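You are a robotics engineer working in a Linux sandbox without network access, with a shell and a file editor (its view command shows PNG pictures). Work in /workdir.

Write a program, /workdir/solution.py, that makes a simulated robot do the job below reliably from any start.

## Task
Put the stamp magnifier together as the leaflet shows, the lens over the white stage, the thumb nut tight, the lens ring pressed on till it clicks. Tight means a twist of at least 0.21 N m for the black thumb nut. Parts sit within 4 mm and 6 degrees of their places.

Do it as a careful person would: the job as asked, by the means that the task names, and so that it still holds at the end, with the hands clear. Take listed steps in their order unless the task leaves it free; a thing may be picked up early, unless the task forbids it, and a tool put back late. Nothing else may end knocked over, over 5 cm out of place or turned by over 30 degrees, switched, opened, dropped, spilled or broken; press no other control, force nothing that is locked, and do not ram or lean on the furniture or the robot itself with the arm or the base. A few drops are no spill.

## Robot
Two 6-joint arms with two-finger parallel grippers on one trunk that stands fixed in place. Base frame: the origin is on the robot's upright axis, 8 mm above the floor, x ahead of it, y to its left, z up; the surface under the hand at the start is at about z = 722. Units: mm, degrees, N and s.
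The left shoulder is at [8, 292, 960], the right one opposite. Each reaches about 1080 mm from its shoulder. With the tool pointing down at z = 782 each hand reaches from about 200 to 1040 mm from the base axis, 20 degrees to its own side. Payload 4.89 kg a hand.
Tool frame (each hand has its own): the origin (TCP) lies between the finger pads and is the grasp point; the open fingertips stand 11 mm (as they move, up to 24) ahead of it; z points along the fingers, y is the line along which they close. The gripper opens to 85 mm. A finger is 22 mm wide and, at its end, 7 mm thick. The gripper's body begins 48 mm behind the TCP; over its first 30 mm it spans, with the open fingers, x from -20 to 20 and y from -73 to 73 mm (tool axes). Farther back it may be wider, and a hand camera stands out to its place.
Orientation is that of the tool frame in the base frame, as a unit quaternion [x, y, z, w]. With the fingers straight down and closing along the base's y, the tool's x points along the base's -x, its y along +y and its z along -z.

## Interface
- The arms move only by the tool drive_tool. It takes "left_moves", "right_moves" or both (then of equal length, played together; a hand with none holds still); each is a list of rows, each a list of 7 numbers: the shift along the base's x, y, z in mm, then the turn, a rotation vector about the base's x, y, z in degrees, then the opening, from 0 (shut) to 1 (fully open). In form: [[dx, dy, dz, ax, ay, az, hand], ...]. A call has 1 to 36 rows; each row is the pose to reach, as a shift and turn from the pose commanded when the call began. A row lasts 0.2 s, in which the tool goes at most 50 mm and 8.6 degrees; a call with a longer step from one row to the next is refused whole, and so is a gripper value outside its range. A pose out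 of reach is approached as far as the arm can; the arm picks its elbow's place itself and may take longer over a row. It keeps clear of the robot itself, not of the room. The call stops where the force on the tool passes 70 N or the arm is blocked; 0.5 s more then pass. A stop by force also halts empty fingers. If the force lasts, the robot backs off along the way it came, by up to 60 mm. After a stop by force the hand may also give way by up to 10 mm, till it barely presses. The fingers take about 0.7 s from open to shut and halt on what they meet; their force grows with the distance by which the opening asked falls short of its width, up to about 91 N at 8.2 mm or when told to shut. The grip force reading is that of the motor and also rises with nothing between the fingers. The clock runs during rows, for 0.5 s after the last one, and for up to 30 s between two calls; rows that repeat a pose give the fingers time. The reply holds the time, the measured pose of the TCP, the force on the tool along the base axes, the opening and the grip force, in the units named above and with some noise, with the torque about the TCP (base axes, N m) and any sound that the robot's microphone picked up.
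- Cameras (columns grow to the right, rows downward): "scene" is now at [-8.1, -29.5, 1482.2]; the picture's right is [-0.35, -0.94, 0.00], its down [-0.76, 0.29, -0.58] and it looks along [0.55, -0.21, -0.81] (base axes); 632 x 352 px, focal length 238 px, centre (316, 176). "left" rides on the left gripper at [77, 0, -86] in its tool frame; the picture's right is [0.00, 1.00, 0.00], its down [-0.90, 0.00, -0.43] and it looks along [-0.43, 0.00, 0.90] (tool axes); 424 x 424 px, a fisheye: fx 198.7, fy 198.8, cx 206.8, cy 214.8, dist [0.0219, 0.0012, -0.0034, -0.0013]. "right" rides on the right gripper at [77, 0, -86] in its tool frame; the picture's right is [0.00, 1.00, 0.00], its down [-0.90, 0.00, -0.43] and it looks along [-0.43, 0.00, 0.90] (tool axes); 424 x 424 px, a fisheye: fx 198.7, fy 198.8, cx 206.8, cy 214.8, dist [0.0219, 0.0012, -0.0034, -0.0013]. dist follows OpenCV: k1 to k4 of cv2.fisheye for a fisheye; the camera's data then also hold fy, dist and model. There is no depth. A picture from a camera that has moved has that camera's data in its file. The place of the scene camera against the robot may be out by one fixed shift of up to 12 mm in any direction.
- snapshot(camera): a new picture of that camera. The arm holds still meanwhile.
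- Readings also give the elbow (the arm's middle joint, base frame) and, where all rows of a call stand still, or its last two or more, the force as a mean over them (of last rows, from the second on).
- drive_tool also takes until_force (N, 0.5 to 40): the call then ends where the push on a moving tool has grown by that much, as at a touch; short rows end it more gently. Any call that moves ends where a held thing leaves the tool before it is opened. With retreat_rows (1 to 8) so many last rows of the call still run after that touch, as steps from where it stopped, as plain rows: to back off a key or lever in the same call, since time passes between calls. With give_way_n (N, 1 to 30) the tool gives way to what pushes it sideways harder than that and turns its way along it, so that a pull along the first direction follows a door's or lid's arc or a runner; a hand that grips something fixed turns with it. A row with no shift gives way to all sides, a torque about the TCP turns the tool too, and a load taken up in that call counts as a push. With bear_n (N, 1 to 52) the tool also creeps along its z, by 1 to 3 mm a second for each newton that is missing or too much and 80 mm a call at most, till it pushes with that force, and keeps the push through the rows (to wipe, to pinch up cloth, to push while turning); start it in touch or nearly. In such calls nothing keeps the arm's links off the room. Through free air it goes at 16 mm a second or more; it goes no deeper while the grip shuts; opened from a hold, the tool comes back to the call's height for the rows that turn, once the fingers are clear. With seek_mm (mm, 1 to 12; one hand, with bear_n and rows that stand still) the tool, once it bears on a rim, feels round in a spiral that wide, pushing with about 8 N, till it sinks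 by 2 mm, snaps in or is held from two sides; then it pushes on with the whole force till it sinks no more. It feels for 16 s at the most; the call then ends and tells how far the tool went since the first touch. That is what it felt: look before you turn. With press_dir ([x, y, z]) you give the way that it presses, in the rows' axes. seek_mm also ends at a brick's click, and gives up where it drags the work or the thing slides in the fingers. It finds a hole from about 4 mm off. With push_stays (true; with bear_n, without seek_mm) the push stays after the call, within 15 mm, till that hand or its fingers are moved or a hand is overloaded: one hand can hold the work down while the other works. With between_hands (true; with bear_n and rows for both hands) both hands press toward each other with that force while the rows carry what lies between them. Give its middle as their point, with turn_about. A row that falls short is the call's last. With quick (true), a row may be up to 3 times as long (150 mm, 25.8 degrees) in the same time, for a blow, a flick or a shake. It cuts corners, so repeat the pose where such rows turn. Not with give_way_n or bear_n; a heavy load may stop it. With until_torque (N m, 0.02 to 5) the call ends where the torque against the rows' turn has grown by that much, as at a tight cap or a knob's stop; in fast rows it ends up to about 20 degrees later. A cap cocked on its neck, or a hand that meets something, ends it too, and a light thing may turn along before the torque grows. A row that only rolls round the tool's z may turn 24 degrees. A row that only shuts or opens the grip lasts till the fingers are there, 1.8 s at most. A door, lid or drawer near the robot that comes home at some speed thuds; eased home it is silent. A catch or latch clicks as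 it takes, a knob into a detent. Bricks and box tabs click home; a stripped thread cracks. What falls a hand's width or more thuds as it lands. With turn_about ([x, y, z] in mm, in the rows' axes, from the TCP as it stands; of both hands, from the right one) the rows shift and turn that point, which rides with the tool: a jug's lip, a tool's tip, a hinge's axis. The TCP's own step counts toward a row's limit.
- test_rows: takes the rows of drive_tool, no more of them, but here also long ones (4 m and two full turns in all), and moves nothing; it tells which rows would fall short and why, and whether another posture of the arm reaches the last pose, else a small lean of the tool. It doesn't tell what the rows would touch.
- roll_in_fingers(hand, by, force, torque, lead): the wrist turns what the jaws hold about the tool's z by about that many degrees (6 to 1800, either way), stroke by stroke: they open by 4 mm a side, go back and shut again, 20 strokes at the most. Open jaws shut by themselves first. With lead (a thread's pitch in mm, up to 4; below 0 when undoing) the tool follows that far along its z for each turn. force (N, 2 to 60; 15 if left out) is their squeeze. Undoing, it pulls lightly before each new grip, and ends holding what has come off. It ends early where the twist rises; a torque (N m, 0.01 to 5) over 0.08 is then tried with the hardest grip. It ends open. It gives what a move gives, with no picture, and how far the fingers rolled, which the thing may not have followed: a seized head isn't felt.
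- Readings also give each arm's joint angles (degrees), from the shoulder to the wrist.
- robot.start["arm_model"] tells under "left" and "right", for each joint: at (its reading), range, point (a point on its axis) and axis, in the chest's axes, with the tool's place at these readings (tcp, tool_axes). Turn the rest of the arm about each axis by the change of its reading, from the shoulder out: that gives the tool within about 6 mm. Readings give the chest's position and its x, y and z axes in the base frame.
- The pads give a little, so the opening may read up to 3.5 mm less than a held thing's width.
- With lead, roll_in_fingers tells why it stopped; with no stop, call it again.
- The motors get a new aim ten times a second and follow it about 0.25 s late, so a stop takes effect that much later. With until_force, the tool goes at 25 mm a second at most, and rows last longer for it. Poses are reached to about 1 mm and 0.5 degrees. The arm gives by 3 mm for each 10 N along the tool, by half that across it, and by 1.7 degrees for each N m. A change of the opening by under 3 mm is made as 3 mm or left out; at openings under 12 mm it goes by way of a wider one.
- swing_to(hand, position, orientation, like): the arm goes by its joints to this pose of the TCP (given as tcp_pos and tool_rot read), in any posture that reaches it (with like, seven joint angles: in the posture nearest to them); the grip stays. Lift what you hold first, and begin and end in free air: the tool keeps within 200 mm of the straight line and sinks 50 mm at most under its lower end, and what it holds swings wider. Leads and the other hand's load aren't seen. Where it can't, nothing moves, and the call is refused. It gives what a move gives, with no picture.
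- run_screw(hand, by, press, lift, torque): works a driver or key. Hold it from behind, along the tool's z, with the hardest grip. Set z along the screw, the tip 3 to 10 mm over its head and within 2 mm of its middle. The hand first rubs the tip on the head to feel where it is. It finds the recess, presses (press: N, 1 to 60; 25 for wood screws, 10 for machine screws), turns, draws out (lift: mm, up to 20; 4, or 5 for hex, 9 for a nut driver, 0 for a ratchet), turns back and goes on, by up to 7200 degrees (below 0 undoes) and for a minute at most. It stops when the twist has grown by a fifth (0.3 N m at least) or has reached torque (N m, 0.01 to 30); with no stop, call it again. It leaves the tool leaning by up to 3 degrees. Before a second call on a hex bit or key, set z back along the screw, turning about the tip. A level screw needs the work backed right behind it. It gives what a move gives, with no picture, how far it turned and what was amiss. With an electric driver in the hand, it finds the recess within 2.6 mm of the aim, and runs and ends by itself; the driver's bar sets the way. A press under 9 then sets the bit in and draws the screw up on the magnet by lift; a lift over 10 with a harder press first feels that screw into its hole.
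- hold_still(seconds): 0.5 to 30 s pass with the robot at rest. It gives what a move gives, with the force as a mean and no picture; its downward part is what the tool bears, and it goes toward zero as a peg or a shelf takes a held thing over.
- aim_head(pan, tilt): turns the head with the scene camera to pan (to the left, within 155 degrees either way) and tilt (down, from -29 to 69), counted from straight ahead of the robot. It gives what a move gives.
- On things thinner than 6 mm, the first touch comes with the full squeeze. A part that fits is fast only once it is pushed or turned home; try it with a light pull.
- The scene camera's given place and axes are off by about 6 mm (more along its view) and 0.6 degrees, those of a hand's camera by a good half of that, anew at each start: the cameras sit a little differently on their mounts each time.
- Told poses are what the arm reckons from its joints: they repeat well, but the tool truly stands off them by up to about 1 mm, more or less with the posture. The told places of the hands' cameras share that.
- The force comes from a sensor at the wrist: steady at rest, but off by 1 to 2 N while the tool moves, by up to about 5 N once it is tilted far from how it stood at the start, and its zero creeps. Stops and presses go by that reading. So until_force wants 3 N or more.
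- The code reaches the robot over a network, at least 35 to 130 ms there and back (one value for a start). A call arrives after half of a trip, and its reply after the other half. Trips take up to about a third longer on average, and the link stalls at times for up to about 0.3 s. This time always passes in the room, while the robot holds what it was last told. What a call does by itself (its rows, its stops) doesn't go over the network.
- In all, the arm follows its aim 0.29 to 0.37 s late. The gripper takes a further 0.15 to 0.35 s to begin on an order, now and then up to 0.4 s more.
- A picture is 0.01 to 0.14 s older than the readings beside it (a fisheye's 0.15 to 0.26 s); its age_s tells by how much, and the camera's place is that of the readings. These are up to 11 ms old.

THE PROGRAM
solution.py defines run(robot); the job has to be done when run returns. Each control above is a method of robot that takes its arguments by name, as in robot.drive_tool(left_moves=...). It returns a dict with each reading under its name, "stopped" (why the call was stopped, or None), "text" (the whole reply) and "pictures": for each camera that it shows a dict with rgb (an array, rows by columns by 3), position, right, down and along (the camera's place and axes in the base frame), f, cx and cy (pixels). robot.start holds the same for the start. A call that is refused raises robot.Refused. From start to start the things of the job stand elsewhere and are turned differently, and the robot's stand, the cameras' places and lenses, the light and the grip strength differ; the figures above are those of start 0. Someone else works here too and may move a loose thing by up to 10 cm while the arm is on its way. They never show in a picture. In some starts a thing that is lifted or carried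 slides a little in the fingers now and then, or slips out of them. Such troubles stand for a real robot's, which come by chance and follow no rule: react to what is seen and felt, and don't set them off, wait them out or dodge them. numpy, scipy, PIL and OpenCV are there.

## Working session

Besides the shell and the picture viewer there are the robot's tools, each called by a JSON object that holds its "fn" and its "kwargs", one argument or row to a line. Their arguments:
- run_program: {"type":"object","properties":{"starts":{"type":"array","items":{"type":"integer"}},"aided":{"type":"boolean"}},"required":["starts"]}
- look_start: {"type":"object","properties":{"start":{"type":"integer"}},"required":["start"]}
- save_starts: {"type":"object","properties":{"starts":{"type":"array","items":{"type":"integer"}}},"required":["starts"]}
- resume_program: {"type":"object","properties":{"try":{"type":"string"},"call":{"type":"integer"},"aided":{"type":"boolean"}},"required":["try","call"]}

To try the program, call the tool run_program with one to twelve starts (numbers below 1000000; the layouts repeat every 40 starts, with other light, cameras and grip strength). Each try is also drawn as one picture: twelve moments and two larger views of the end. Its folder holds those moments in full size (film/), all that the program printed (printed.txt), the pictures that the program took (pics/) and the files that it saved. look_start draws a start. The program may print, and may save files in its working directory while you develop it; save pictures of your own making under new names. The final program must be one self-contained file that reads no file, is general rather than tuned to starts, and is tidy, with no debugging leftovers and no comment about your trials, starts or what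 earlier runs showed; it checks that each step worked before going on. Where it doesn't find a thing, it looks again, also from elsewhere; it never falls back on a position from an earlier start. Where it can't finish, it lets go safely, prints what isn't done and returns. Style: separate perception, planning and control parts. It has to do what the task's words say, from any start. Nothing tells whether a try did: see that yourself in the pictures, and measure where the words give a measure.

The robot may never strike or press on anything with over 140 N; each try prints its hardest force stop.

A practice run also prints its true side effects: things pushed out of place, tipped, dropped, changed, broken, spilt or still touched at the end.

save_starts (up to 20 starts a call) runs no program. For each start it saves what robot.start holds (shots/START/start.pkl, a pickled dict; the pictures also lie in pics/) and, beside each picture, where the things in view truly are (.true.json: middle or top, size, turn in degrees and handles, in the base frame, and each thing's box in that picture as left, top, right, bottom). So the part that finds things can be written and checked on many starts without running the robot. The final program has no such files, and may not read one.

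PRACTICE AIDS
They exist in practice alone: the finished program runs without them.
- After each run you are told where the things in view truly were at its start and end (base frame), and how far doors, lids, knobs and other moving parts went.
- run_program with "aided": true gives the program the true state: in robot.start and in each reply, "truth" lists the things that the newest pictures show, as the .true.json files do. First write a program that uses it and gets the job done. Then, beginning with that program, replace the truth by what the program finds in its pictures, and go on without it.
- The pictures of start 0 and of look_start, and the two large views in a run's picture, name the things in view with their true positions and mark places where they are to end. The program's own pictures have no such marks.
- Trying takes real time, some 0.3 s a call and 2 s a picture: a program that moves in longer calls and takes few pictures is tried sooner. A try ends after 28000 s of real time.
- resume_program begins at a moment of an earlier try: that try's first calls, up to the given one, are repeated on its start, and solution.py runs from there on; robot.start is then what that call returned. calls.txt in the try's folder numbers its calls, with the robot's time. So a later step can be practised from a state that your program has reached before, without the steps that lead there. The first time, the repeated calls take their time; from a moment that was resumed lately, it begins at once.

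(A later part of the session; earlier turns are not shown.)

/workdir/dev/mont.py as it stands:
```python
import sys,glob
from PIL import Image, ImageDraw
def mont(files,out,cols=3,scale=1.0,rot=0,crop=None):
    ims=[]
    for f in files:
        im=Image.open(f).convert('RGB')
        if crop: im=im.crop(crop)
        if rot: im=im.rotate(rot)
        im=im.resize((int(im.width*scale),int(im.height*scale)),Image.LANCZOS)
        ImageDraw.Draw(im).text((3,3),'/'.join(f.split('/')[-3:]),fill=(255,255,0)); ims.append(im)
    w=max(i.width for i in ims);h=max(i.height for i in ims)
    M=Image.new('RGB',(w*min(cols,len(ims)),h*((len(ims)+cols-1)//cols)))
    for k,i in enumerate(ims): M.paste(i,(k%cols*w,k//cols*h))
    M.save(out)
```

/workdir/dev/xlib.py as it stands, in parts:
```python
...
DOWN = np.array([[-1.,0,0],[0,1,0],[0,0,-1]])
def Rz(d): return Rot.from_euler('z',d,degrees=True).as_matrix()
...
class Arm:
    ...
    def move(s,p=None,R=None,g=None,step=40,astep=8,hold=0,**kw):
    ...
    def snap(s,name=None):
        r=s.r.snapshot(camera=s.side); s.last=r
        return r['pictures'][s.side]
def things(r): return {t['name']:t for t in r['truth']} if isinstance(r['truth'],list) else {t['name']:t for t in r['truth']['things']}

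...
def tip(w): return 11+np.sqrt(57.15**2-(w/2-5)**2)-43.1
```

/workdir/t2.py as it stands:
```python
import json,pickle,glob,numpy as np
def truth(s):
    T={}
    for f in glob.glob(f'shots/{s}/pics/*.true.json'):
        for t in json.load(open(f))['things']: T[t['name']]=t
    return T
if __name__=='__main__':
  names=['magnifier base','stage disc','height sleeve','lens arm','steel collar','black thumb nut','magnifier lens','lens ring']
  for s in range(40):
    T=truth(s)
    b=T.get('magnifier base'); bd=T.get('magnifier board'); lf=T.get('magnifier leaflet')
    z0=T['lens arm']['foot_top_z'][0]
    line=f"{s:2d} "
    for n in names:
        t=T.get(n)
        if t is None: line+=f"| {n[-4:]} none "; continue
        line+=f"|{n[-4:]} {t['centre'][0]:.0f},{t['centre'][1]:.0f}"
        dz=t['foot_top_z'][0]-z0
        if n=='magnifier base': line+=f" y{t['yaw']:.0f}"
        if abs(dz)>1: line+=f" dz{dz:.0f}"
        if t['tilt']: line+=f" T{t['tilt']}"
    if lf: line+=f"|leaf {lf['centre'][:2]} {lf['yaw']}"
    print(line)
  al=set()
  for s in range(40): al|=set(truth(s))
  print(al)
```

View /workdir/pics/a.png

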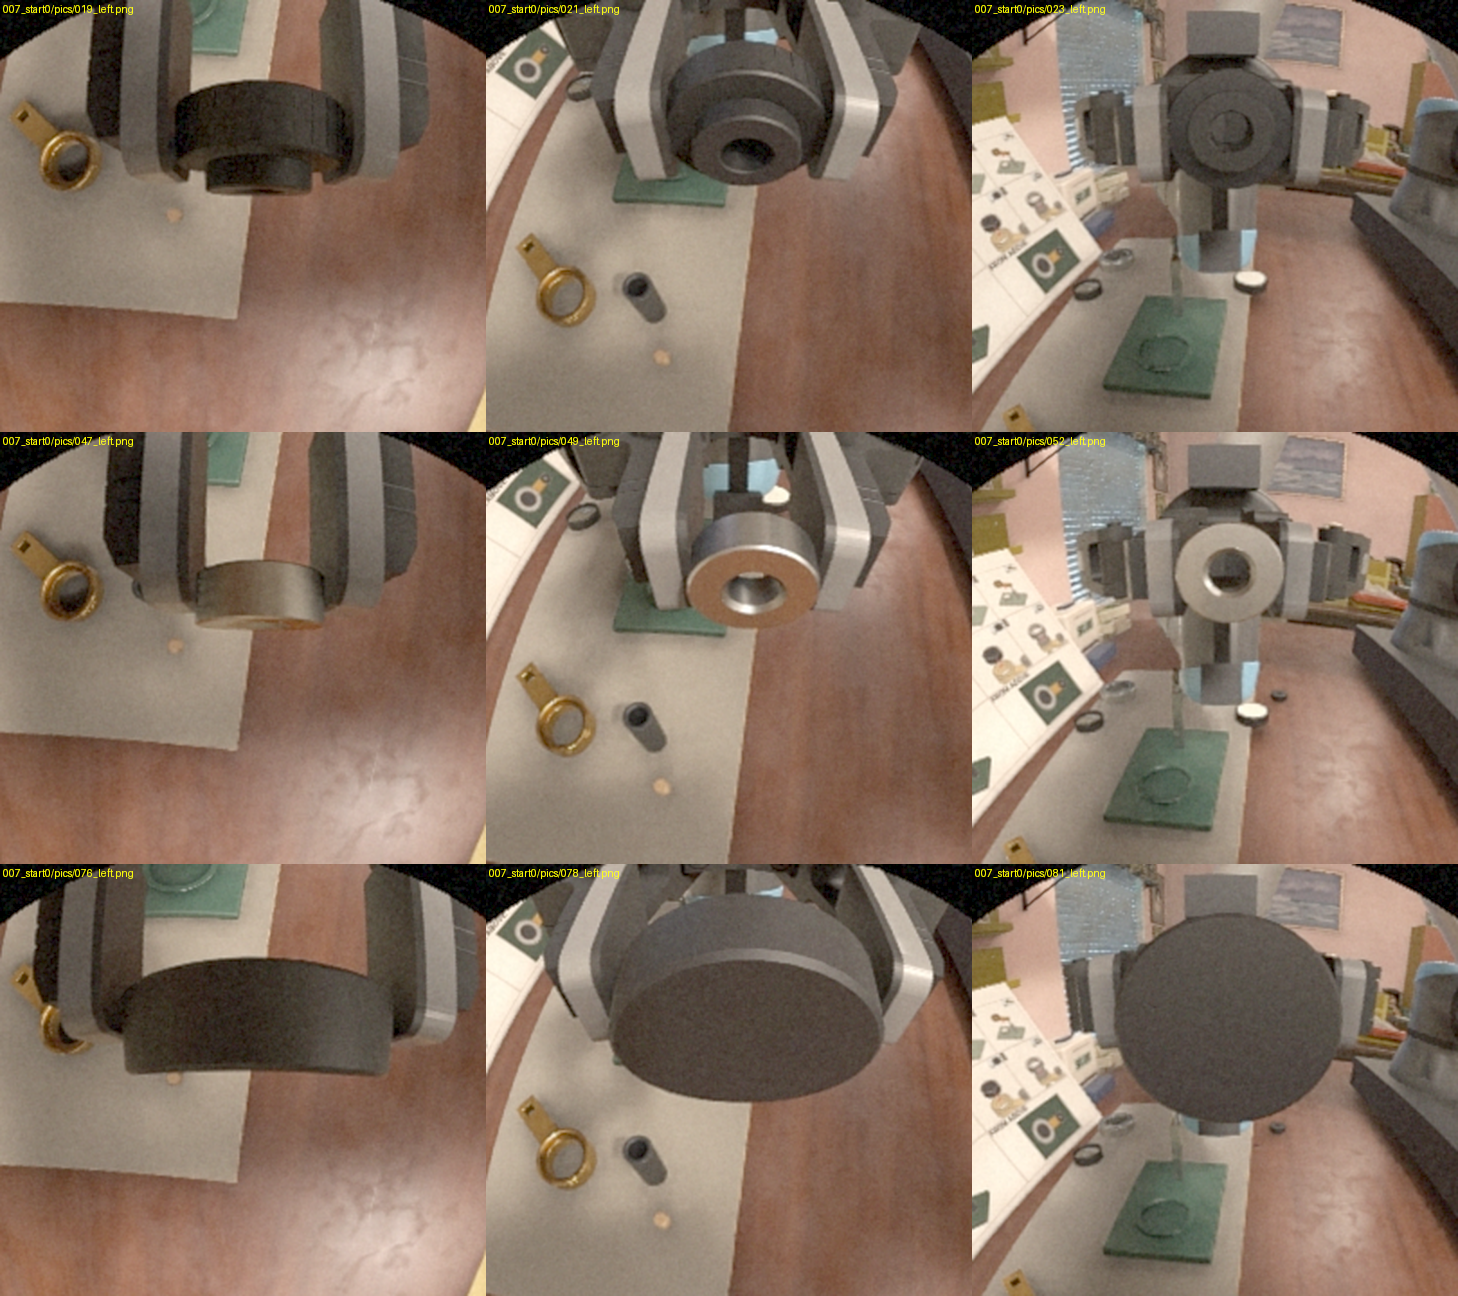

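View /workdir/pics/b.png

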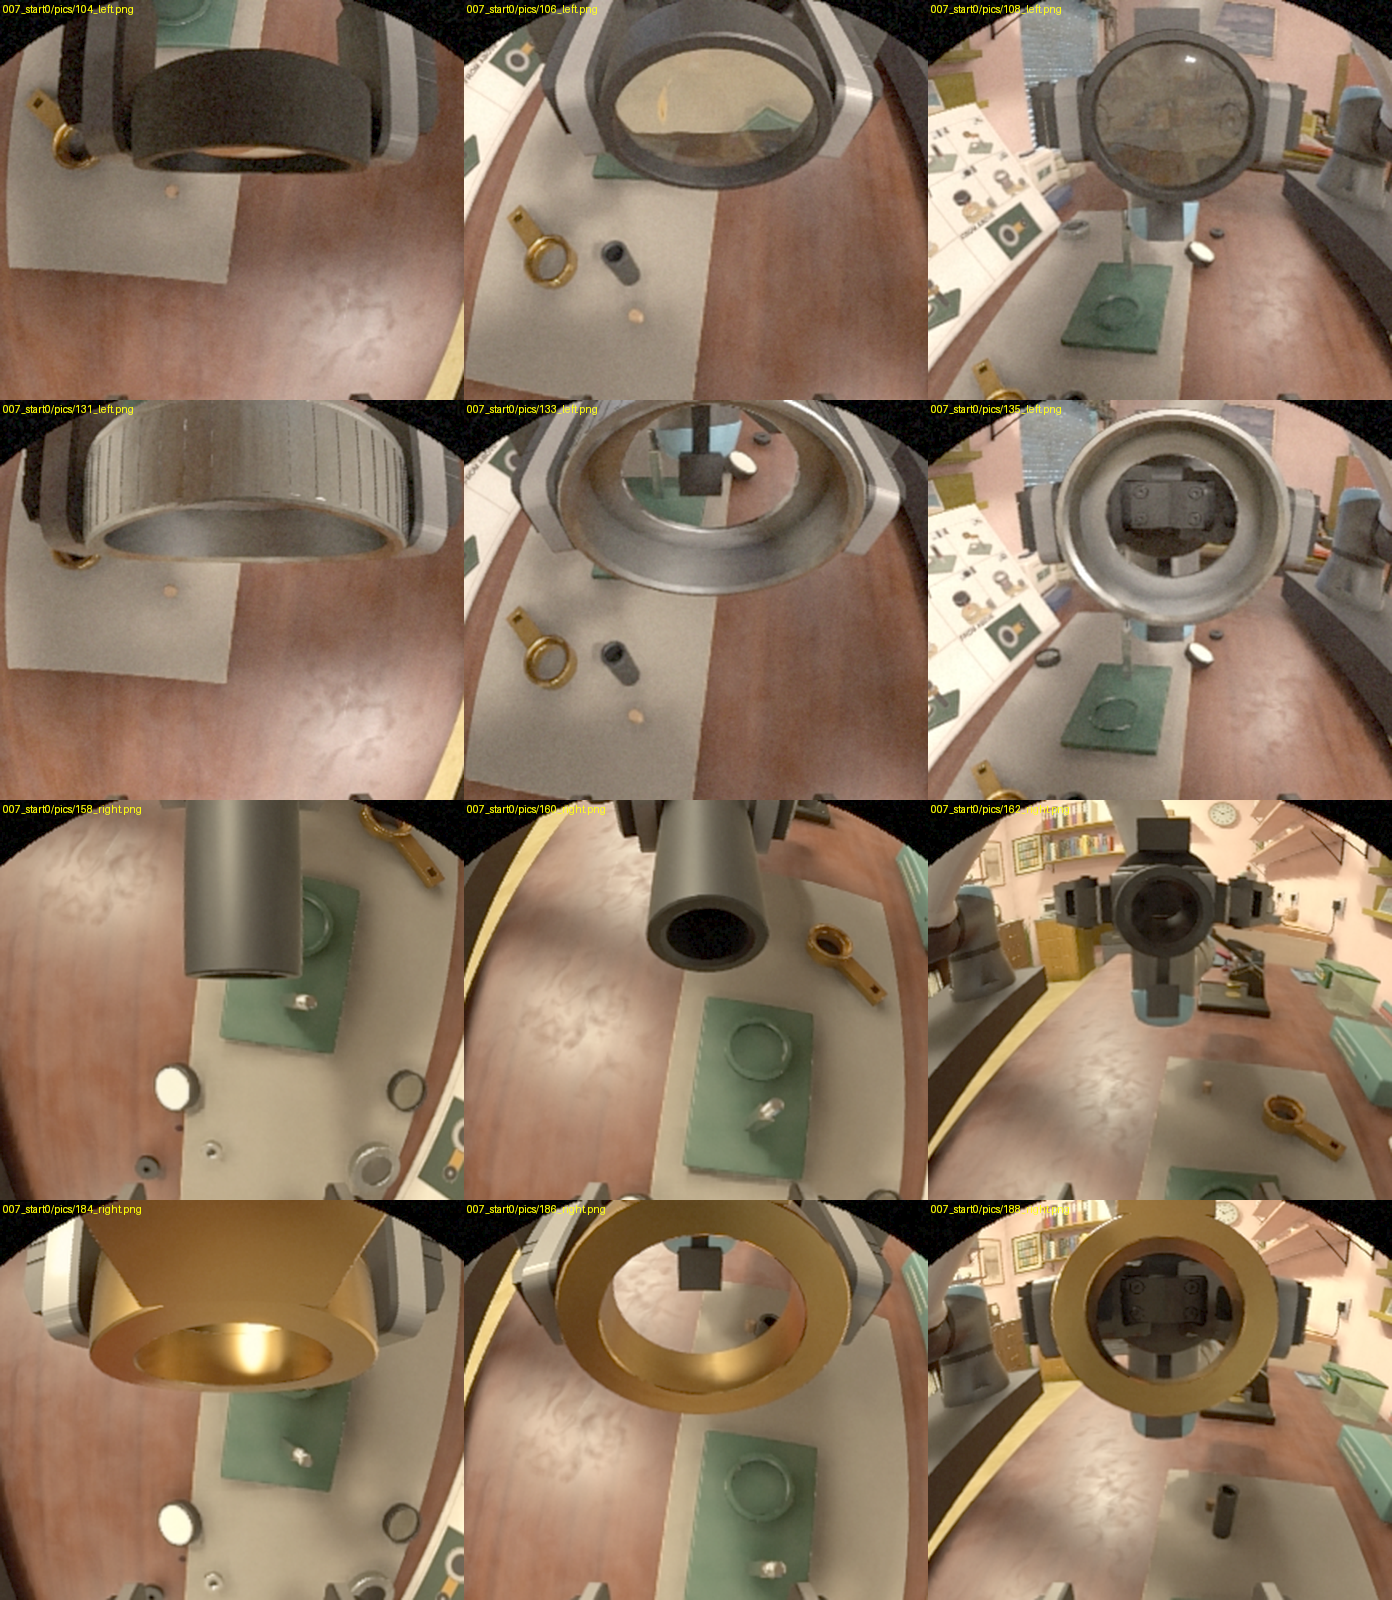

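```bash
cd /workdir
python3 - <<'E'
from t2 import truth
import numpy as np,pickle
R={}
for s in range(40):
    T=truth(s); b=T.get('magnifier base')
    if not b: continue
    a=np.radians(b['yaw']+90); M=np.array([[np.cos(a),np.sin(a)],[-np.sin(a),np.cos(a)]])
    st=pickle.load(open(f'shots/{s}/start.pkl','rb'))
    T['Ltcp']={'centre':st['left_tcp_pos']};T['Rtcp']={'centre':st['right_tcp_pos']}
    for n,t in T.items(): R.setdefault(n,[]).append([*(M@(np.array(t['centre'][:2])-b['centre'][:2])),t['centre'][2]-b['foot_top_z'][0]])
    for n,t in T.items(): R.setdefault('sz '+n,t.get('size'))
for n,v in R.items():
    if n[:2]!='sz': print(n,len(v),np.min(v,0).round(),np.max(v,0).round(),R['sz '+n])
E
cat > dev/x4.py <<'E'
def reach(side,p,R):
    sg=1 if side=='left' else -1
    W=p-242*R[:,2]; d=W[:2]-[60,sg*420]; L=np.linalg.norm(d)
    h=np.arctan2(d[1],d[0])+sg*np.arcsin(134/L); e=np.array([np.cos(h),np.sin(h),0]); n=np.array([-e[1],e[0],0])
    a=np.cross(R[:,2],n); a/=np.linalg.norm(a)
    return np.hypot(np.sqrt(L*L-134**2)-100*a@e,W[2]-100*a[2]-960),np.degrees(h),n
def go(a,p,yaw):
    p=np.array(p,float)
    for t in (0,5,10,15,20,25):
        _,h,n=reach(a.side,p,DOWN)
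        R=Rot.from_rotvec(-n*t,degrees=True).as_matrix()@Rz(yaw)@DOWN
        if reach(a.side,p,R)[0]<803: break
    roll=np.linalg.norm(p-a.p)<0.01 and t==0
    return a.move(p,R,step=48,astep=22 if roll else 8.4,hold=1)
def run(robot):
    T=things(robot.start)
    L=Arm(robot,'left'); R=Arm(robot,'right')
    z0=T['lens arm']['foot_top_z'][0]
    for a in (L,R): a.move([a.p[0]-40,a.p[1],z0+190],DOWN)
    if 'magnifier base' not in T:
        for a in (L,R): a.snap(); T.update(things(a.last))
    b=T['magnifier base']; yaw=b['yaw']+90; c=np.array([*b['centre'][:2],z0]); Z=Rz(yaw)
    post=c+Z@[0,-36,0]
    for a,o,sg in ((L,R,1),(R,L,-1)):
        go(a,c+Z@[70,sg*290,190],yaw); a.snap()
    for a,o,sg in ((L,R,1),(R,L,-1)):
        go(a,c+Z@[70,sg*150,190],yaw); a.snap()
        for y in (-sg*90,0,sg*90):
            go(a,c+Z@[0,0,140],yaw+y); a.snap()
        for n in ('stage disc','height sleeve','lens arm','steel collar','black thumb nut','magnifier lens','lens ring'):
            t=T[n]; p=np.array(t['centre'])
            if (Z.T@(p-c))[1]*sg<0: continue
            z=max(t['foot_top_z'][1]+35,z0+50)
            s=T['height sleeve']
            if np.linalg.norm(p[:2]-s['centre'][:2])<85: z=max(z,s['foot_top_z'][1]+25)
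            if np.linalg.norm(p[:2]-post[:2])<100: z=max(z,z0+85)
            y0=np.degrees(np.arctan2(-a.R[1,0],-a.R[0,0])); y0=45 if y0>0 else -45
            go(a,[p[0],p[1],z0+140],y0)
            for y in (y0,-y0):
                go(a,[p[0],p[1],z],y); a.snap(); print('PIC',n,things(a.last).get(n))
            go(a,[p[0],p[1],z0+140],-y0)
        if sg==1: go(a,c+Z@[0,sg*330,190],yaw)
E
cat dev/xlib.py dev/x4.py > solution.py
```

```text
stage disc 37 [-103. -155.   -7.] [140. 317.   8.] [45.0, 45.0, 14.0]
height sleeve 37 [-133.  127.   -4.] [189. 355.  30.] [21.0, 21.0, 56.0]
lens arm 37 [45. 36.  9.] [143. 205.  10.] [104.0, 49.0, 19.0]
steel collar 37 [-100. -325.  -10.] [134. 167.   5.] [21.0, 21.0, 8.0]
magnifier lens 37 [  29. -244.    6.] [145. 169.   7.] [41.0, 41.0, 13.0]
black thumb nut 37 [-120. -328.   -7.] [   2. -199.    8.] [26.0, 26.0, 14.0]
lens ring 37 [  27. -249.    7.] [136.  59.   9.] [55.0, 55.0, 16.0]
postage printer print key 22 [ 290. -368.  116.] [ 297. -363.  117.] None
numbering press knob 22 [  23. -576.   61.] [  33. -574.   62.] None
sleeve heat sealer bar 14 [314. 343.  82.] [322. 347.  84.] None
picture postcard 12 [ 451. -327.  295.] [458. 425. 431.] [140.0, 90.0, 2.0]
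magnifier board 35 [41. -1.  0.] [45.  1.  0.] [582.0, 235.0, 26.0]
magnifier leaflet 13 [285. -63. 119.] [316.   3. 120.] [420.0, 193.0, 265.0]
magnifier base 37 [ 0.  0. 51.] [ 0.  0. 55.] [154.0, 101.0, 104.0]
postage printer 14 [ 303. -367.   48.] [ 311. -363.   50.] [132.0, 175.0, 125.0]
numbering press 9 [  27. -576.   29.] [  33. -574.   30.] [152.0, 165.0, 86.0]
Ltcp 37 [-246.  162.  245.] [131. 410. 346.] None
Rtcp 37 [-254. -416.  242.] [101. -34. 347.] None
library seal press lever 31 [  1. 574. 119.] [ 13. 576. 120.] None
library seal press seal die 28 [ 29. 575.  45.] [ 39. 576.  46.] None
library seal press 22 [ 30. 575.  36.] [ 39. 576.  37.] [152.0, 150.0, 100.0]
sleeve heat sealer 10 [304. 342.  24.] [310. 347.  25.] [220.0, 175.0, 76.0]
sleeve heat sealer plug 2 [463. 243. 116.] [465. 245. 116.] [36.0, 40.0, 43.0]
coin counting bank zero key 3 [241. 628.  66.] [251. 631.  67.] None
hole punch lever 1 [ 10. 765.  62.] [ 10. 765.  62.] None
```

{"fn": "run_program", "kwargs": {
  "starts": [34,25,39,15],
  "aided": true
}}

```text
start 34: the program ran to its end; ended at 77 s after 65 calls; force stops 0; side effects: none; picture: runs/008_start34/film.png
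truly, at the start (base frame, mm): stage disc middle [500.0, 457.0, 754.0], turned -94.0 degrees; height sleeve middle [758.0, 418.0, 744.0], turned 97.0 degrees; lens arm middle [619.0, 363.0, 756.0], turned 42.0 degrees; steel collar middle [687.0, -122.0, 738.0], turned -59.0 degrees; magnifier lens middle [705.0, 135.0, 753.0], turned -104.0 degrees; black thumb nut middle [615.0, -133.0, 746.0], turned -175.0 degrees; lens ring middle [695.0, 242.0, 755.0], turned 25.0 degrees; library seal press lever middle [543.0, 747.0, 866.0], turned to -0.0 degrees (shut 0.0, open 26.0); magnifier base middle [590.0, 174.0, 799.0], turned -85.0 degrees; magnifier board middle [632.0, 178.0, 747.0], turned -85.0 degrees; library seal press seal die middle [570.0, 750.0, 792.0], slid to -0.0 (shut 0.0, open 16.0); library seal press middle [570.0, 750.0, 783.0], turned -85.0 degrees; sleeve heat sealer bar middle [874.0, 547.0, 830.0], turned to -0.0 degrees (shut 0.0, open 24.0); magnifier leaflet middle [886.0, 141.0, 866.0], turned -82.0 degrees; sleeve heat sealer middle [863.0, 546.0, 771.0], turned -85.0 degrees; coin counting bank zero key middle [775.0, 824.0, 813.0], slid to -0.0 (shut 0.0, open 3.0)
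truly, at the end (base frame, mm): stage disc middle [500.0, 457.0, 754.0], turned -94.0 degrees; height sleeve middle [758.0, 418.0, 744.0], turned 97.0 degrees; lens arm middle [619.0, 363.0, 756.0], turned 42.0 degrees; steel collar middle [687.0, -122.0, 738.0], turned -59.0 degrees; magnifier lens middle [705.0, 135.0, 753.0], turned -104.0 degrees; black thumb nut middle [615.0, -133.0, 746.0], turned -175.0 degrees; lens ring middle [695.0, 242.0, 755.0], turned 25.0 degrees; magnifier board middle [632.0, 178.0, 747.0], turned -85.0 degrees; magnifier base middle [590.0, 174.0, 799.0], turned -85.0 degrees; magnifier leaflet middle [886.0, 141.0, 866.0], turned -82.0 degrees; library seal press lever middle [543.0, 747.0, 866.0], turned to -0.0 degrees (shut 0.0, open 26.0); library seal press seal die middle [570.0, 750.0, 792.0], slid to -0.0 (shut 0.0, open 16.0); library seal press middle [570.0, 750.0, 783.0], turned -85.0 degrees; sleeve heat sealer bar middle [874.0, 547.0, 830.0], turned to -0.0 degrees (shut 0.0, open 24.0); sleeve heat sealer middle [863.0, 546.0, 771.0], turned -85.0 degrees; picture postcard middle [1047.0, 151.0, 1042.0], turned -85.0 degrees
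truly, parts that move: library seal press lever turns from 0 (shut) to 26 (open) degrees: -0 at the start, -0 to -0 on the way, -0 at the end; library seal press seal die slides from 0 (shut) to 16 (open) mm: -0 at the start, -0 to -0 on the way, -0 at the end; sleeve heat sealer bar turns from 0 (shut) to 24 (open) degrees: -0 at the start, -0 to -0 on the way, -0 at the end; coin counting bank zero key slides from 0 (shut) to 3 (open) mm: -0 at the start, -0 to -0 on the way, -0 at the end; postage printer print key slides from 0 (shut) to 3 (open) mm: -0 at the start, -0 to -0 on the way, -0 at the end; numbering press knob turns from 0 (shut) to 18 (open) degrees: -0 at the start, -0 to -0 on the way, -0 at the end; desk right top drawer slides from 0 (shut) to 360 (open) mm: 46.5 at the start, 46.5 to 46.5 on the way, 46.5 at the end
PIC stage disc {'name': 'stage disc', 'centre': [500.0, 457.0, 754.0], 'size': [45.0, 45.0, 14.0], 'yaw': -94.0, 'tilt': 0, 'foot_top_z': [747.0, 761.0]}
PIC stage disc {'name': 'stage disc', 'centre': [500.0, 457.0, 754.0], 'size': [45.0, 45.0, 14.0], 'yaw': -94.0, 'tilt': 0, 'foot_top_z': [747.0, 761.0]}
PIC height sleeve {'name': 'height sleeve', 'centre': [758.0, 418.0, 744.0], 'size': [21.0, 21.0, 56.0], 'yaw': 97.0, 'tilt': 90, 'foot_top_z': [731.0, 757.0]}
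PIC height sleeve {'name': 'height sleeve', 'centre': [758.0, 418.0, 744.0], 'size': [21.0, 21.0, 56.0], 'yaw': 97.0, 'tilt': 90, 'foot_top_z': [731.0, 757.0]}
PIC lens arm {'name': 'lens arm', 'centre': [619.0, 363.0, 756.0], 'size': [104.0, 49.0, 19.0], 'yaw': 42.0, 'tilt': 0, 'foot_top_z': [747.0, 765.0]}
PIC lens arm {'name': 'lens arm', 'centre': [619.0, 363.0, 756.0], 'size': [104.0, 49.0, 19.0], 'yaw': 42.0, 'tilt': 0, 'foot_top_z': [747.0, 765.0]}
PIC lens ring {'name': 'lens ring', 'centre': [695.0, 242.0, 755.0], 'size': [55.0, 55.0, 16.0], 'yaw': 25.0, 'tilt': 0, 'foot_top_z': [747.0, 762.0]}
PIC lens ring {'name': 'lens ring', 'centre': [695.0, 242.0, 755.0], 'size': [55.0, 55.0, 16.0], 'yaw': 25.0, 'tilt': 0, 'foot_top_z': [747.0, 762.0]}
PIC steel collar {'name': 'steel collar', 'centre': [687.0, -122.0, 738.0], 'size': [21.0, 21.0, 8.0], 'yaw': -59.0, 'tilt': 0, 'foot_top_z': [733.0, 742.0]}
PIC steel collar {'name': 'steel collar', 'centre': [687.0, -122.0, 738.0], 'size': [21.0, 21.0, 8.0], 'yaw': -59.0, 'tilt': 0, 'foot_top_z': [733.0, 742.0]}
PIC black thumb nut {'name': 'black thumb nut', 'centre': [615.0, -133.0, 746.0], 'size': [26.0, 26.0, 14.0], 'yaw': -175.0, 'tilt': 90, 'foot_top_z': [730.0, 762.0]}
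PIC black thumb nut {'name': 'black thumb nut', 'centre': [615.0, -133.0, 746.0], 'size': [26.0, 26.0, 14.0], 'yaw': -175.0, 'tilt': 90, 'foot_top_z': [730.0, 762.0]}
PIC magnifier lens {'name': 'magnifier lens', 'centre': [705.0, 135.0, 753.0], 'size': [41.0, 41.0, 13.0], 'yaw': -104.0, 'tilt': 0, 'foot_top_z': [747.0, 760.0]}
PIC magnifier lens {'name': 'magnifier lens', 'centre': [705.0, 135.0, 753.0], 'size': [41.0, 41.0, 13.0], 'yaw': -104.0, 'tilt': 0, 'foot_top_z': [747.0, 760.0]}

start 25: the program ran to its end; ended at 75 s after 65 calls; force stops 0; side effects: none; picture: runs/008_start25/film.png
truly, at the start (base frame, mm): stage disc middle [484.0, 216.0, 741.0], turned -58.0 degrees; height sleeve middle [578.0, 233.0, 768.0], turned -58.0 degrees; lens arm middle [648.0, 117.0, 749.0], turned -90.0 degrees; steel collar middle [592.0, -252.0, 744.0], turned -67.0 degrees; magnifier lens middle [722.0, -276.0, 746.0], turned -4.0 degrees; black thumb nut middle [487.0, -271.0, 739.0], turned -90.0 degrees; lens ring middle [713.0, -95.0, 747.0], turned -107.0 degrees; postage printer print key middle [873.0, -423.0, 856.0], slid to -0.0 (shut 0.0, open 3.0); library seal press lever middle [582.0, 515.0, 858.0], turned to -0.0 degrees (shut 0.0, open 26.0); magnifier base middle [577.0, -60.0, 793.0], turned -90.0 degrees; numbering press knob middle [608.0, -634.0, 801.0], turned to -0.0 degrees (shut 0.0, open 18.0); library seal press seal die middle [609.0, 516.0, 785.0], slid to -0.0 (shut 0.0, open 16.0); picture postcard middle [1032.0, -293.0, 1034.0], turned -90.0 degrees; postage printer middle [885.0, -423.0, 788.0], turned -90.0 degrees; magnifier board middle [620.0, -59.0, 739.0], turned -90.0 degrees; picture postcard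 middle [1031.0, -213.0, 1169.0], turned -90.0 degrees
truly, at the end (base frame, mm): stage disc middle [484.0, 216.0, 741.0], turned -58.0 degrees; height sleeve middle [578.0, 233.0, 768.0], turned -58.0 degrees; lens arm middle [648.0, 117.0, 749.0], turned -90.0 degrees; steel collar middle [592.0, -252.0, 744.0], turned -67.0 degrees; magnifier lens middle [722.0, -276.0, 746.0], turned -4.0 degrees; black thumb nut middle [487.0, -271.0, 739.0], turned -90.0 degrees; lens ring middle [713.0, -95.0, 747.0], turned -107.0 degrees; magnifier board middle [620.0, -59.0, 739.0], turned -90.0 degrees; magnifier leaflet middle [893.0, -96.0, 858.0], turned -93.0 degrees; magnifier base middle [577.0, -60.0, 793.0], turned -90.0 degrees; library seal press lever middle [582.0, 515.0, 858.0], turned to -0.0 degrees (shut 0.0, open 26.0); library seal press seal die middle [609.0, 516.0, 785.0], slid to -0.0 (shut 0.0, open 16.0); library seal press middle [609.0, 516.0, 776.0], turned -90.0 degrees; sleeve heat sealer bar middle [893.0, 287.0, 822.0], turned to -0.0 degrees (shut 0.0, open 24.0); sleeve heat sealer middle [882.0, 287.0, 764.0], turned -90.0 degrees; picture postcard middle [1031.0, -123.0, 1034.0], turned -90.0 degrees
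truly, parts that move: postage printer print key slides from 0 (shut) to 3 (open) mm: -0 at the start, -0 to -0 on the way, -0 at the end; library seal press lever turns from 0 (shut) to 26 (open) degrees: -0 at the start, -0 to -0 on the way, -0 at the end; numbering press knob turns from 0 (shut) to 18 (open) degrees: -0 at the start, -0 to -0 on the way, -0 at the end; library seal press seal die slides from 0 (shut) to 16 (open) mm: -0 at the start, -0 to -0 on the way, -0 at the end; sleeve heat sealer bar turns from 0 (shut) to 24 (open) degrees: -0 at the start, -0 to -0 on the way, -0 at the end; desk right top drawer slides from 0 (shut) to 360 (open) mm: 0 at the start, 0 to 0 on the way, 0 at the end
PIC stage disc {'name': 'stage disc', 'centre': [484.0, 216.0, 741.0], 'size': [46.0, 46.0, 14.0], 'yaw': -58.0, 'tilt': 23, 'foot_top_z': [722.0, 760.0]}
PIC stage disc {'name': 'stage disc', 'centre': [484.0, 216.0, 741.0], 'size': [46.0, 46.0, 14.0], 'yaw': -58.0, 'tilt': 23, 'foot_top_z': [722.0, 760.0]}
PIC height sleeve {'name': 'height sleeve', 'centre': [578.0, 233.0, 768.0], 'size': [21.0, 21.0, 58.0], 'yaw': -58.0, 'tilt': 0, 'foot_top_z': [739.0, 797.0]}
PIC height sleeve {'name': 'height sleeve', 'centre': [578.0, 233.0, 768.0], 'size': [21.0, 21.0, 58.0], 'yaw': -58.0, 'tilt': 0, 'foot_top_z': [739.0, 797.0]}
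PIC lens arm {'name': 'lens arm', 'centre': [648.0, 117.0, 749.0], 'size': [107.0, 50.0, 19.0], 'yaw': -90.0, 'tilt': 0, 'foot_top_z': [739.0, 759.0]}
PIC lens arm {'name': 'lens arm', 'centre': [648.0, 117.0, 749.0], 'size': [107.0, 50.0, 19.0], 'yaw': -90.0, 'tilt': 0, 'foot_top_z': [739.0, 759.0]}
PIC steel collar {'name': 'steel collar', 'centre': [592.0, -252.0, 744.0], 'size': [21.0, 21.0, 9.0], 'yaw': -67.0, 'tilt': 0, 'foot_top_z': [739.0, 748.0]}
PIC steel collar {'name': 'steel collar', 'centre': [592.0, -252.0, 744.0], 'size': [21.0, 21.0, 9.0], 'yaw': -67.0, 'tilt': 0, 'foot_top_z': [739.0, 748.0]}
PIC black thumb nut {'name': 'black thumb nut', 'centre': [487.0, -271.0, 739.0], 'size': [27.0, 27.0, 14.0], 'yaw': -90.0, 'tilt': 90, 'foot_top_z': [723.0, 756.0]}
PIC black thumb nut {'name': 'black thumb nut', 'centre': [487.0, -271.0, 739.0], 'size': [27.0, 27.0, 14.0], 'yaw': -90.0, 'tilt': 90, 'foot_top_z': [723.0, 756.0]}
PIC magnifier lens {'name': 'magnifier lens', 'centre': [722.0, -276.0, 746.0], 'size': [43.0, 43.0, 14.0], 'yaw': -4.0, 'tilt': 0, 'foot_top_z': [739.0, 753.0]}
PIC magnifier lens {'name': 'magnifier lens', 'centre': [722.0, -276.0, 746.0], 'size': [43.0, 43.0, 14.0], 'yaw': -4.0, 'tilt': 0, 'foot_top_z': [739.0, 753.0]}
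PIC lens ring {'name': 'lens ring', 'centre': [713.0, -95.0, 747.0], 'size': [57.0, 57.0, 16.0], 'yaw': -107.0, 'tilt': 0, 'foot_top_z': [739.0, 756.0]}
PIC lens ring {'name': 'lens ring', 'centre': [713.0, -95.0, 747.0], 'size': [57.0, 57.0, 16.0], 'yaw': -107.0, 'tilt': 0, 'foot_top_z': [739.0, 756.0]}

start 39: the program ran to its end; ended at 74 s after 65 calls; force stops 0; side effects: none; picture: runs/008_start39/film.png
truly, at the start (base frame, mm): stage disc middle [660.0, 261.0, 753.0], turned -143.0 degrees; height sleeve middle [596.0, 172.0, 775.0], turned -119.0 degrees; lens arm middle [725.0, 149.0, 755.0], turned -79.0 degrees; steel collar middle [714.0, -210.0, 750.0], turned -79.0 degrees; magnifier lens middle [776.0, -269.0, 752.0], turned -105.0 degrees; black thumb nut middle [638.0, -251.0, 745.0], turned 119.0 degrees; lens ring middle [858.0, -240.0, 754.0], turned -145.0 degrees; magnifier base middle [686.0, -39.0, 800.0], turned -79.0 degrees; magnifier board middle [729.0, -31.0, 746.0], turned -79.0 degrees; postage printer print key middle [1043.0, -344.0, 862.0], slid to -0.0 (shut 0.0, open 3.0); library seal press lever middle [588.0, 528.0, 865.0], turned to -0.0 degrees (shut 0.0, open 26.0); numbering press knob middle [820.0, -599.0, 807.0], turned to -0.0 degrees (shut 0.0, open 18.0); magnifier leaflet middle [995.0, -11.0, 865.0], turned -76.0 degrees; library seal press seal die middle [615.0, 533.0, 791.0], slid to -0.0 (shut 0.0, open 16.0); postage printer middle [1055.0, -341.0, 794.0], turned -79.0 degrees
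truly, at the end (base frame, mm): stage disc middle [635.0, 206.0, 753.0], turned -137.0 degrees; height sleeve middle [596.0, 172.0, 775.0], turned -119.0 degrees; lens arm middle [725.0, 149.0, 755.0], turned -79.0 degrees; steel collar middle [714.0, -210.0, 750.0], turned -79.0 degrees; magnifier lens middle [776.0, -269.0, 752.0], turned -105.0 degrees; black thumb nut middle [638.0, -251.0, 745.0], turned 119.0 degrees; lens ring middle [858.0, -240.0, 754.0], turned -145.0 degrees; postage printer middle [1055.0, -341.0, 794.0], turned -79.0 degrees; library seal press lever middle [588.0, 528.0, 865.0], turned to -0.0 degrees (shut 0.0, open 26.0); magnifier leaflet middle [995.0, -11.0, 865.0], turned -76.0 degrees; magnifier board middle [729.0, -31.0, 746.0], turned -79.0 degrees; library seal press seal die middle [615.0, 533.0, 791.0], slid to -0.0 (shut 0.0, open 16.0); magnifier base middle [686.0, -39.0, 800.0], turned -79.0 degrees; library seal press middle [615.0, 533.0, 782.0], turned -79.0 degrees; sleeve heat sealer bar middle [936.0, 359.0, 828.0], turned to -0.0 degrees (shut 0.0, open 24.0); sleeve heat sealer middle [925.0, 357.0, 770.0], turned -79.0 degrees
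truly, parts that move: postage printer print key slides from 0 (shut) to 3 (open) mm: -0 at the start, -0 to -0 on the way, -0 at the end; library seal press lever turns from 0 (shut) to 26 (open) degrees: -0 at the start, -0 to -0 on the way, -0 at the end; numbering press knob turns from 0 (shut) to 18 (open) degrees: -0 at the start, -0 to -0 on the way, -0 at the end; library seal press seal die slides from 0 (shut) to 16 (open) mm: -0 at the start, -0 to -0 on the way, -0 at the end; desk right top drawer slides from 0 (shut) to 360 (open) mm: 0 at the start, 0 to 0 on the way, 0 at the end; sleeve heat sealer bar turns from 0 (shut) to 24 (open) degrees: -0 at the start, -0 to -0 on the way, -0 at the end; coin counting bank zero key slides from 0 (shut) to 3 (open) mm: -0 at the start, -0 to -0 on the way, -0 at the end
PIC stage disc {'name': 'stage disc', 'centre': [635.0, 206.0, 753.0], 'size': [47.0, 47.0, 15.0], 'yaw': -137.0, 'tilt': 0, 'foot_top_z': [746.0, 760.0]}
PIC stage disc {'name': 'stage disc', 'centre': [635.0, 206.0, 753.0], 'size': [47.0, 47.0, 15.0], 'yaw': -137.0, 'tilt': 0, 'foot_top_z': [746.0, 760.0]}
PIC height sleeve {'name': 'height sleeve', 'centre': [596.0, 172.0, 775.0], 'size': [21.0, 21.0, 58.0], 'yaw': -119.0, 'tilt': 0, 'foot_top_z': [746.0, 804.0]}
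PIC height sleeve {'name': 'height sleeve', 'centre': [596.0, 172.0, 775.0], 'size': [21.0, 21.0, 58.0], 'yaw': -119.0, 'tilt': 0, 'foot_top_z': [746.0, 804.0]}
PIC lens arm {'name': 'lens arm', 'centre': [725.0, 149.0, 755.0], 'size': [108.0, 51.0, 19.0], 'yaw': -79.0, 'tilt': 0, 'foot_top_z': [746.0, 765.0]}
PIC lens arm {'name': 'lens arm', 'centre': [725.0, 149.0, 755.0], 'size': [108.0, 51.0, 19.0], 'yaw': -79.0, 'tilt': 0, 'foot_top_z': [746.0, 765.0]}
PIC steel collar {'name': 'steel collar', 'centre': [714.0, -210.0, 750.0], 'size': [21.0, 21.0, 9.0], 'yaw': -79.0, 'tilt': 0, 'foot_top_z': [746.0, 754.0]}
PIC steel collar {'name': 'steel collar', 'centre': [714.0, -210.0, 750.0], 'size': [21.0, 21.0, 9.0], 'yaw': -79.0, 'tilt': 0, 'foot_top_z': [746.0, 754.0]}
PIC black thumb nut {'name': 'black thumb nut', 'centre': [638.0, -251.0, 745.0], 'size': [27.0, 27.0, 15.0], 'yaw': 119.0, 'tilt': 67, 'foot_top_z': [724.0, 766.0]}
PIC black thumb nut {'name': 'black thumb nut', 'centre': [638.0, -251.0, 745.0], 'size': [27.0, 27.0, 15.0], 'yaw': 119.0, 'tilt': 67, 'foot_top_z': [724.0, 766.0]}
PIC magnifier lens {'name': 'magnifier lens', 'centre': [776.0, -269.0, 752.0], 'size': [43.0, 43.0, 14.0], 'yaw': -105.0, 'tilt': 0, 'foot_top_z': [746.0, 759.0]}
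PIC magnifier lens {'name': 'magnifier lens', 'centre': [776.0, -269.0, 752.0], 'size': [43.0, 43.0, 14.0], 'yaw': -105.0, 'tilt': 0, 'foot_top_z': [746.0, 759.0]}
PIC lens ring {'name': 'lens ring', 'centre': [858.0, -240.0, 754.0], 'size': [57.0, 57.0, 17.0], 'yaw': -145.0, 'tilt': 0, 'foot_top_z': [746.0, 762.0]}
PIC lens ring {'name': 'lens ring', 'centre': [858.0, -240.0, 754.0], 'size': [57.0, 57.0, 17.0], 'yaw': -145.0, 'tilt': 0, 'foot_top_z': [746.0, 762.0]}

start 15: the program ran to its end; ended at 79 s after 65 calls; force stops 0; side effects: none; picture: runs/008_start15/film.png
truly, at the start (base frame, mm): stage disc middle [673.0, 123.0, 750.0], turned -30.0 degrees; height sleeve middle [824.0, 225.0, 771.0], turned -163.0 degrees; lens arm middle [806.0, 1.0, 753.0], turned 96.0 degrees; steel collar middle [584.0, -151.0, 747.0], turned -177.0 degrees; magnifier lens middle [822.0, 103.0, 750.0], turned 7.0 degrees; black thumb nut middle [545.0, -321.0, 737.0], turned -159.0 degrees; lens ring middle [682.0, -231.0, 751.0], turned 61.0 degrees; magnifier base middle [677.0, -14.0, 795.0], turned -102.0 degrees; magnifier board middle [718.0, -23.0, 743.0], turned -102.0 degrees; numbering press knob middle [588.0, -583.0, 805.0], turned to -0.0 degrees (shut 0.0, open 18.0); postage printer print key middle [891.0, -431.0, 860.0], slid to -0.0 (shut 0.0, open 3.0)
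truly, at the end (base frame, mm): stage disc middle [673.0, 123.0, 750.0], turned -30.0 degrees; height sleeve middle [824.0, 225.0, 771.0], turned -163.0 degrees; lens arm middle [806.0, 1.0, 753.0], turned 96.0 degrees; steel collar middle [584.0, -151.0, 747.0], turned -177.0 degrees; magnifier lens middle [822.0, 103.0, 750.0], turned 7.0 degrees; black thumb nut middle [545.0, -321.0, 737.0], turned -159.0 degrees; lens ring middle [682.0, -231.0, 751.0], turned 61.0 degrees; magnifier base middle [677.0, -14.0, 795.0], turned -102.0 degrees; library seal press lever middle [799.0, 548.0, 863.0], turned to -0.0 degrees (shut 0.0, open 26.0); magnifier board middle [718.0, -23.0, 743.0], turned -102.0 degrees; library seal press seal die middle [825.0, 542.0, 789.0], slid to -0.0 (shut 0.0, open 16.0); postage printer print key middle [891.0, -431.0, 860.0], slid to -0.0 (shut 0.0, open 3.0); library seal press middle [825.0, 542.0, 780.0], turned -102.0 degrees; magnifier leaflet middle [953.0, -75.0, 863.0], turned -102.0 degrees; postage printer middle [903.0, -433.0, 793.0], turned -102.0 degrees; sleeve heat sealer bar middle [1057.0, 260.0, 827.0], turned to -0.0 degrees (shut 0.0, open 24.0)
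truly, parts that move: numbering press knob turns from 0 (shut) to 18 (open) degrees: -0 at the start, -0 to -0 on the way, -0 at the end; postage printer print key slides from 0 (shut) to 3 (open) mm: -0 at the start, -0 to -0 on the way, -0 at the end; desk right top drawer slides from 0 (shut) to 360 (open) mm: 0 at the start, 0 to 0 on the way, 0 at the end; sleeve heat sealer bar turns from 0 (shut) to 24 (open) degrees: -0 at the start, -0 to -0 on the way, -0 at the end; library seal press lever turns from 0 (shut) to 26 (open) degrees: -0 at the start, -0 to -0 on the way, -0 at the end; library seal press seal die slides from 0 (shut) to 16 (open) mm: -0 at the start, -0 to -0 on the way, -0 at the end
PIC stage disc {'name': 'stage disc', 'centre': [673.0, 123.0, 750.0], 'size': [45.0, 45.0, 14.0], 'yaw': -30.0, 'tilt': 0, 'foot_top_z': [743.0, 757.0]}
PIC stage disc {'name': 'stage disc', 'centre': [673.0, 123.0, 750.0], 'size': [45.0, 45.0, 14.0], 'yaw': -30.0, 'tilt': 0, 'foot_top_z': [743.0, 757.0]}
PIC height sleeve {'name': 'height sleeve', 'centre': [824.0, 225.0, 771.0], 'size': [21.0, 21.0, 56.0], 'yaw': -163.0, 'tilt': 0, 'foot_top_z': [743.0, 799.0]}
PIC height sleeve {'name': 'height sleeve', 'centre': [824.0, 225.0, 771.0], 'size': [21.0, 21.0, 56.0], 'yaw': -163.0, 'tilt': 0, 'foot_top_z': [743.0, 799.0]}
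PIC lens arm {'name': 'lens arm', 'centre': [806.0, 1.0, 753.0], 'size': [104.0, 49.0, 19.0], 'yaw': 96.0, 'tilt': 0, 'foot_top_z': [743.0, 762.0]}
PIC lens arm {'name': 'lens arm', 'centre': [806.0, 1.0, 753.0], 'size': [104.0, 49.0, 19.0], 'yaw': 96.0, 'tilt': 0, 'foot_top_z': [743.0, 762.0]}
PIC magnifier lens {'name': 'magnifier lens', 'centre': [822.0, 103.0, 750.0], 'size': [41.0, 41.0, 13.0], 'yaw': 7.0, 'tilt': 0, 'foot_top_z': [743.0, 756.0]}
PIC magnifier lens {'name': 'magnifier lens', 'centre': [822.0, 103.0, 750.0], 'size': [41.0, 41.0, 13.0], 'yaw': 7.0, 'tilt': 0, 'foot_top_z': [743.0, 756.0]}
PIC steel collar {'name': 'steel collar', 'centre': [584.0, -151.0, 747.0], 'size': [21.0, 21.0, 8.0], 'yaw': -177.0, 'tilt': 0, 'foot_top_z': [743.0, 752.0]}
PIC steel collar {'name': 'steel collar', 'centre': [584.0, -151.0, 747.0], 'size': [21.0, 21.0, 8.0], 'yaw': -177.0, 'tilt': 0, 'foot_top_z': [743.0, 752.0]}
PIC black thumb nut {'name': 'black thumb nut', 'centre': [545.0, -321.0, 737.0], 'size': [26.0, 26.0, 14.0], 'yaw': -159.0, 'tilt': 180, 'foot_top_z': [730.0, 744.0]}
PIC black thumb nut {'name': 'black thumb nut', 'centre': [545.0, -321.0, 737.0], 'size': [26.0, 26.0, 14.0], 'yaw': -159.0, 'tilt': 180, 'foot_top_z': [730.0, 744.0]}
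PIC lens ring {'name': 'lens ring', 'centre': [682.0, -231.0, 751.0], 'size': [55.0, 55.0, 16.0], 'yaw': 61.0, 'tilt': 0, 'foot_top_z': [743.0, 759.0]}
PIC lens ring {'name': 'lens ring', 'centre': [682.0, -231.0, 751.0], 'size': [55.0, 55.0, 16.0], 'yaw': 61.0, 'tilt': 0, 'foot_top_z': [743.0, 759.0]}
```

```bash
cd /workdir
python3 -c "
import sys,glob; sys.path.insert(0,'dev')
from mont import mont
f=sorted(glob.glob('runs/008_start34/pics/*.png'))[3:]
g=sorted(glob.glob('runs/008_start39/pics/*.png'))[3:]
h=sorted(glob.glob('runs/008_start25/pics/*.png'))[3:]
mont(f[:6]+g[:2]+g[4:5]+h[:2]+h[5:6],'pics/a.png',4,0.95,0)
"
```

```text
(no output)
```

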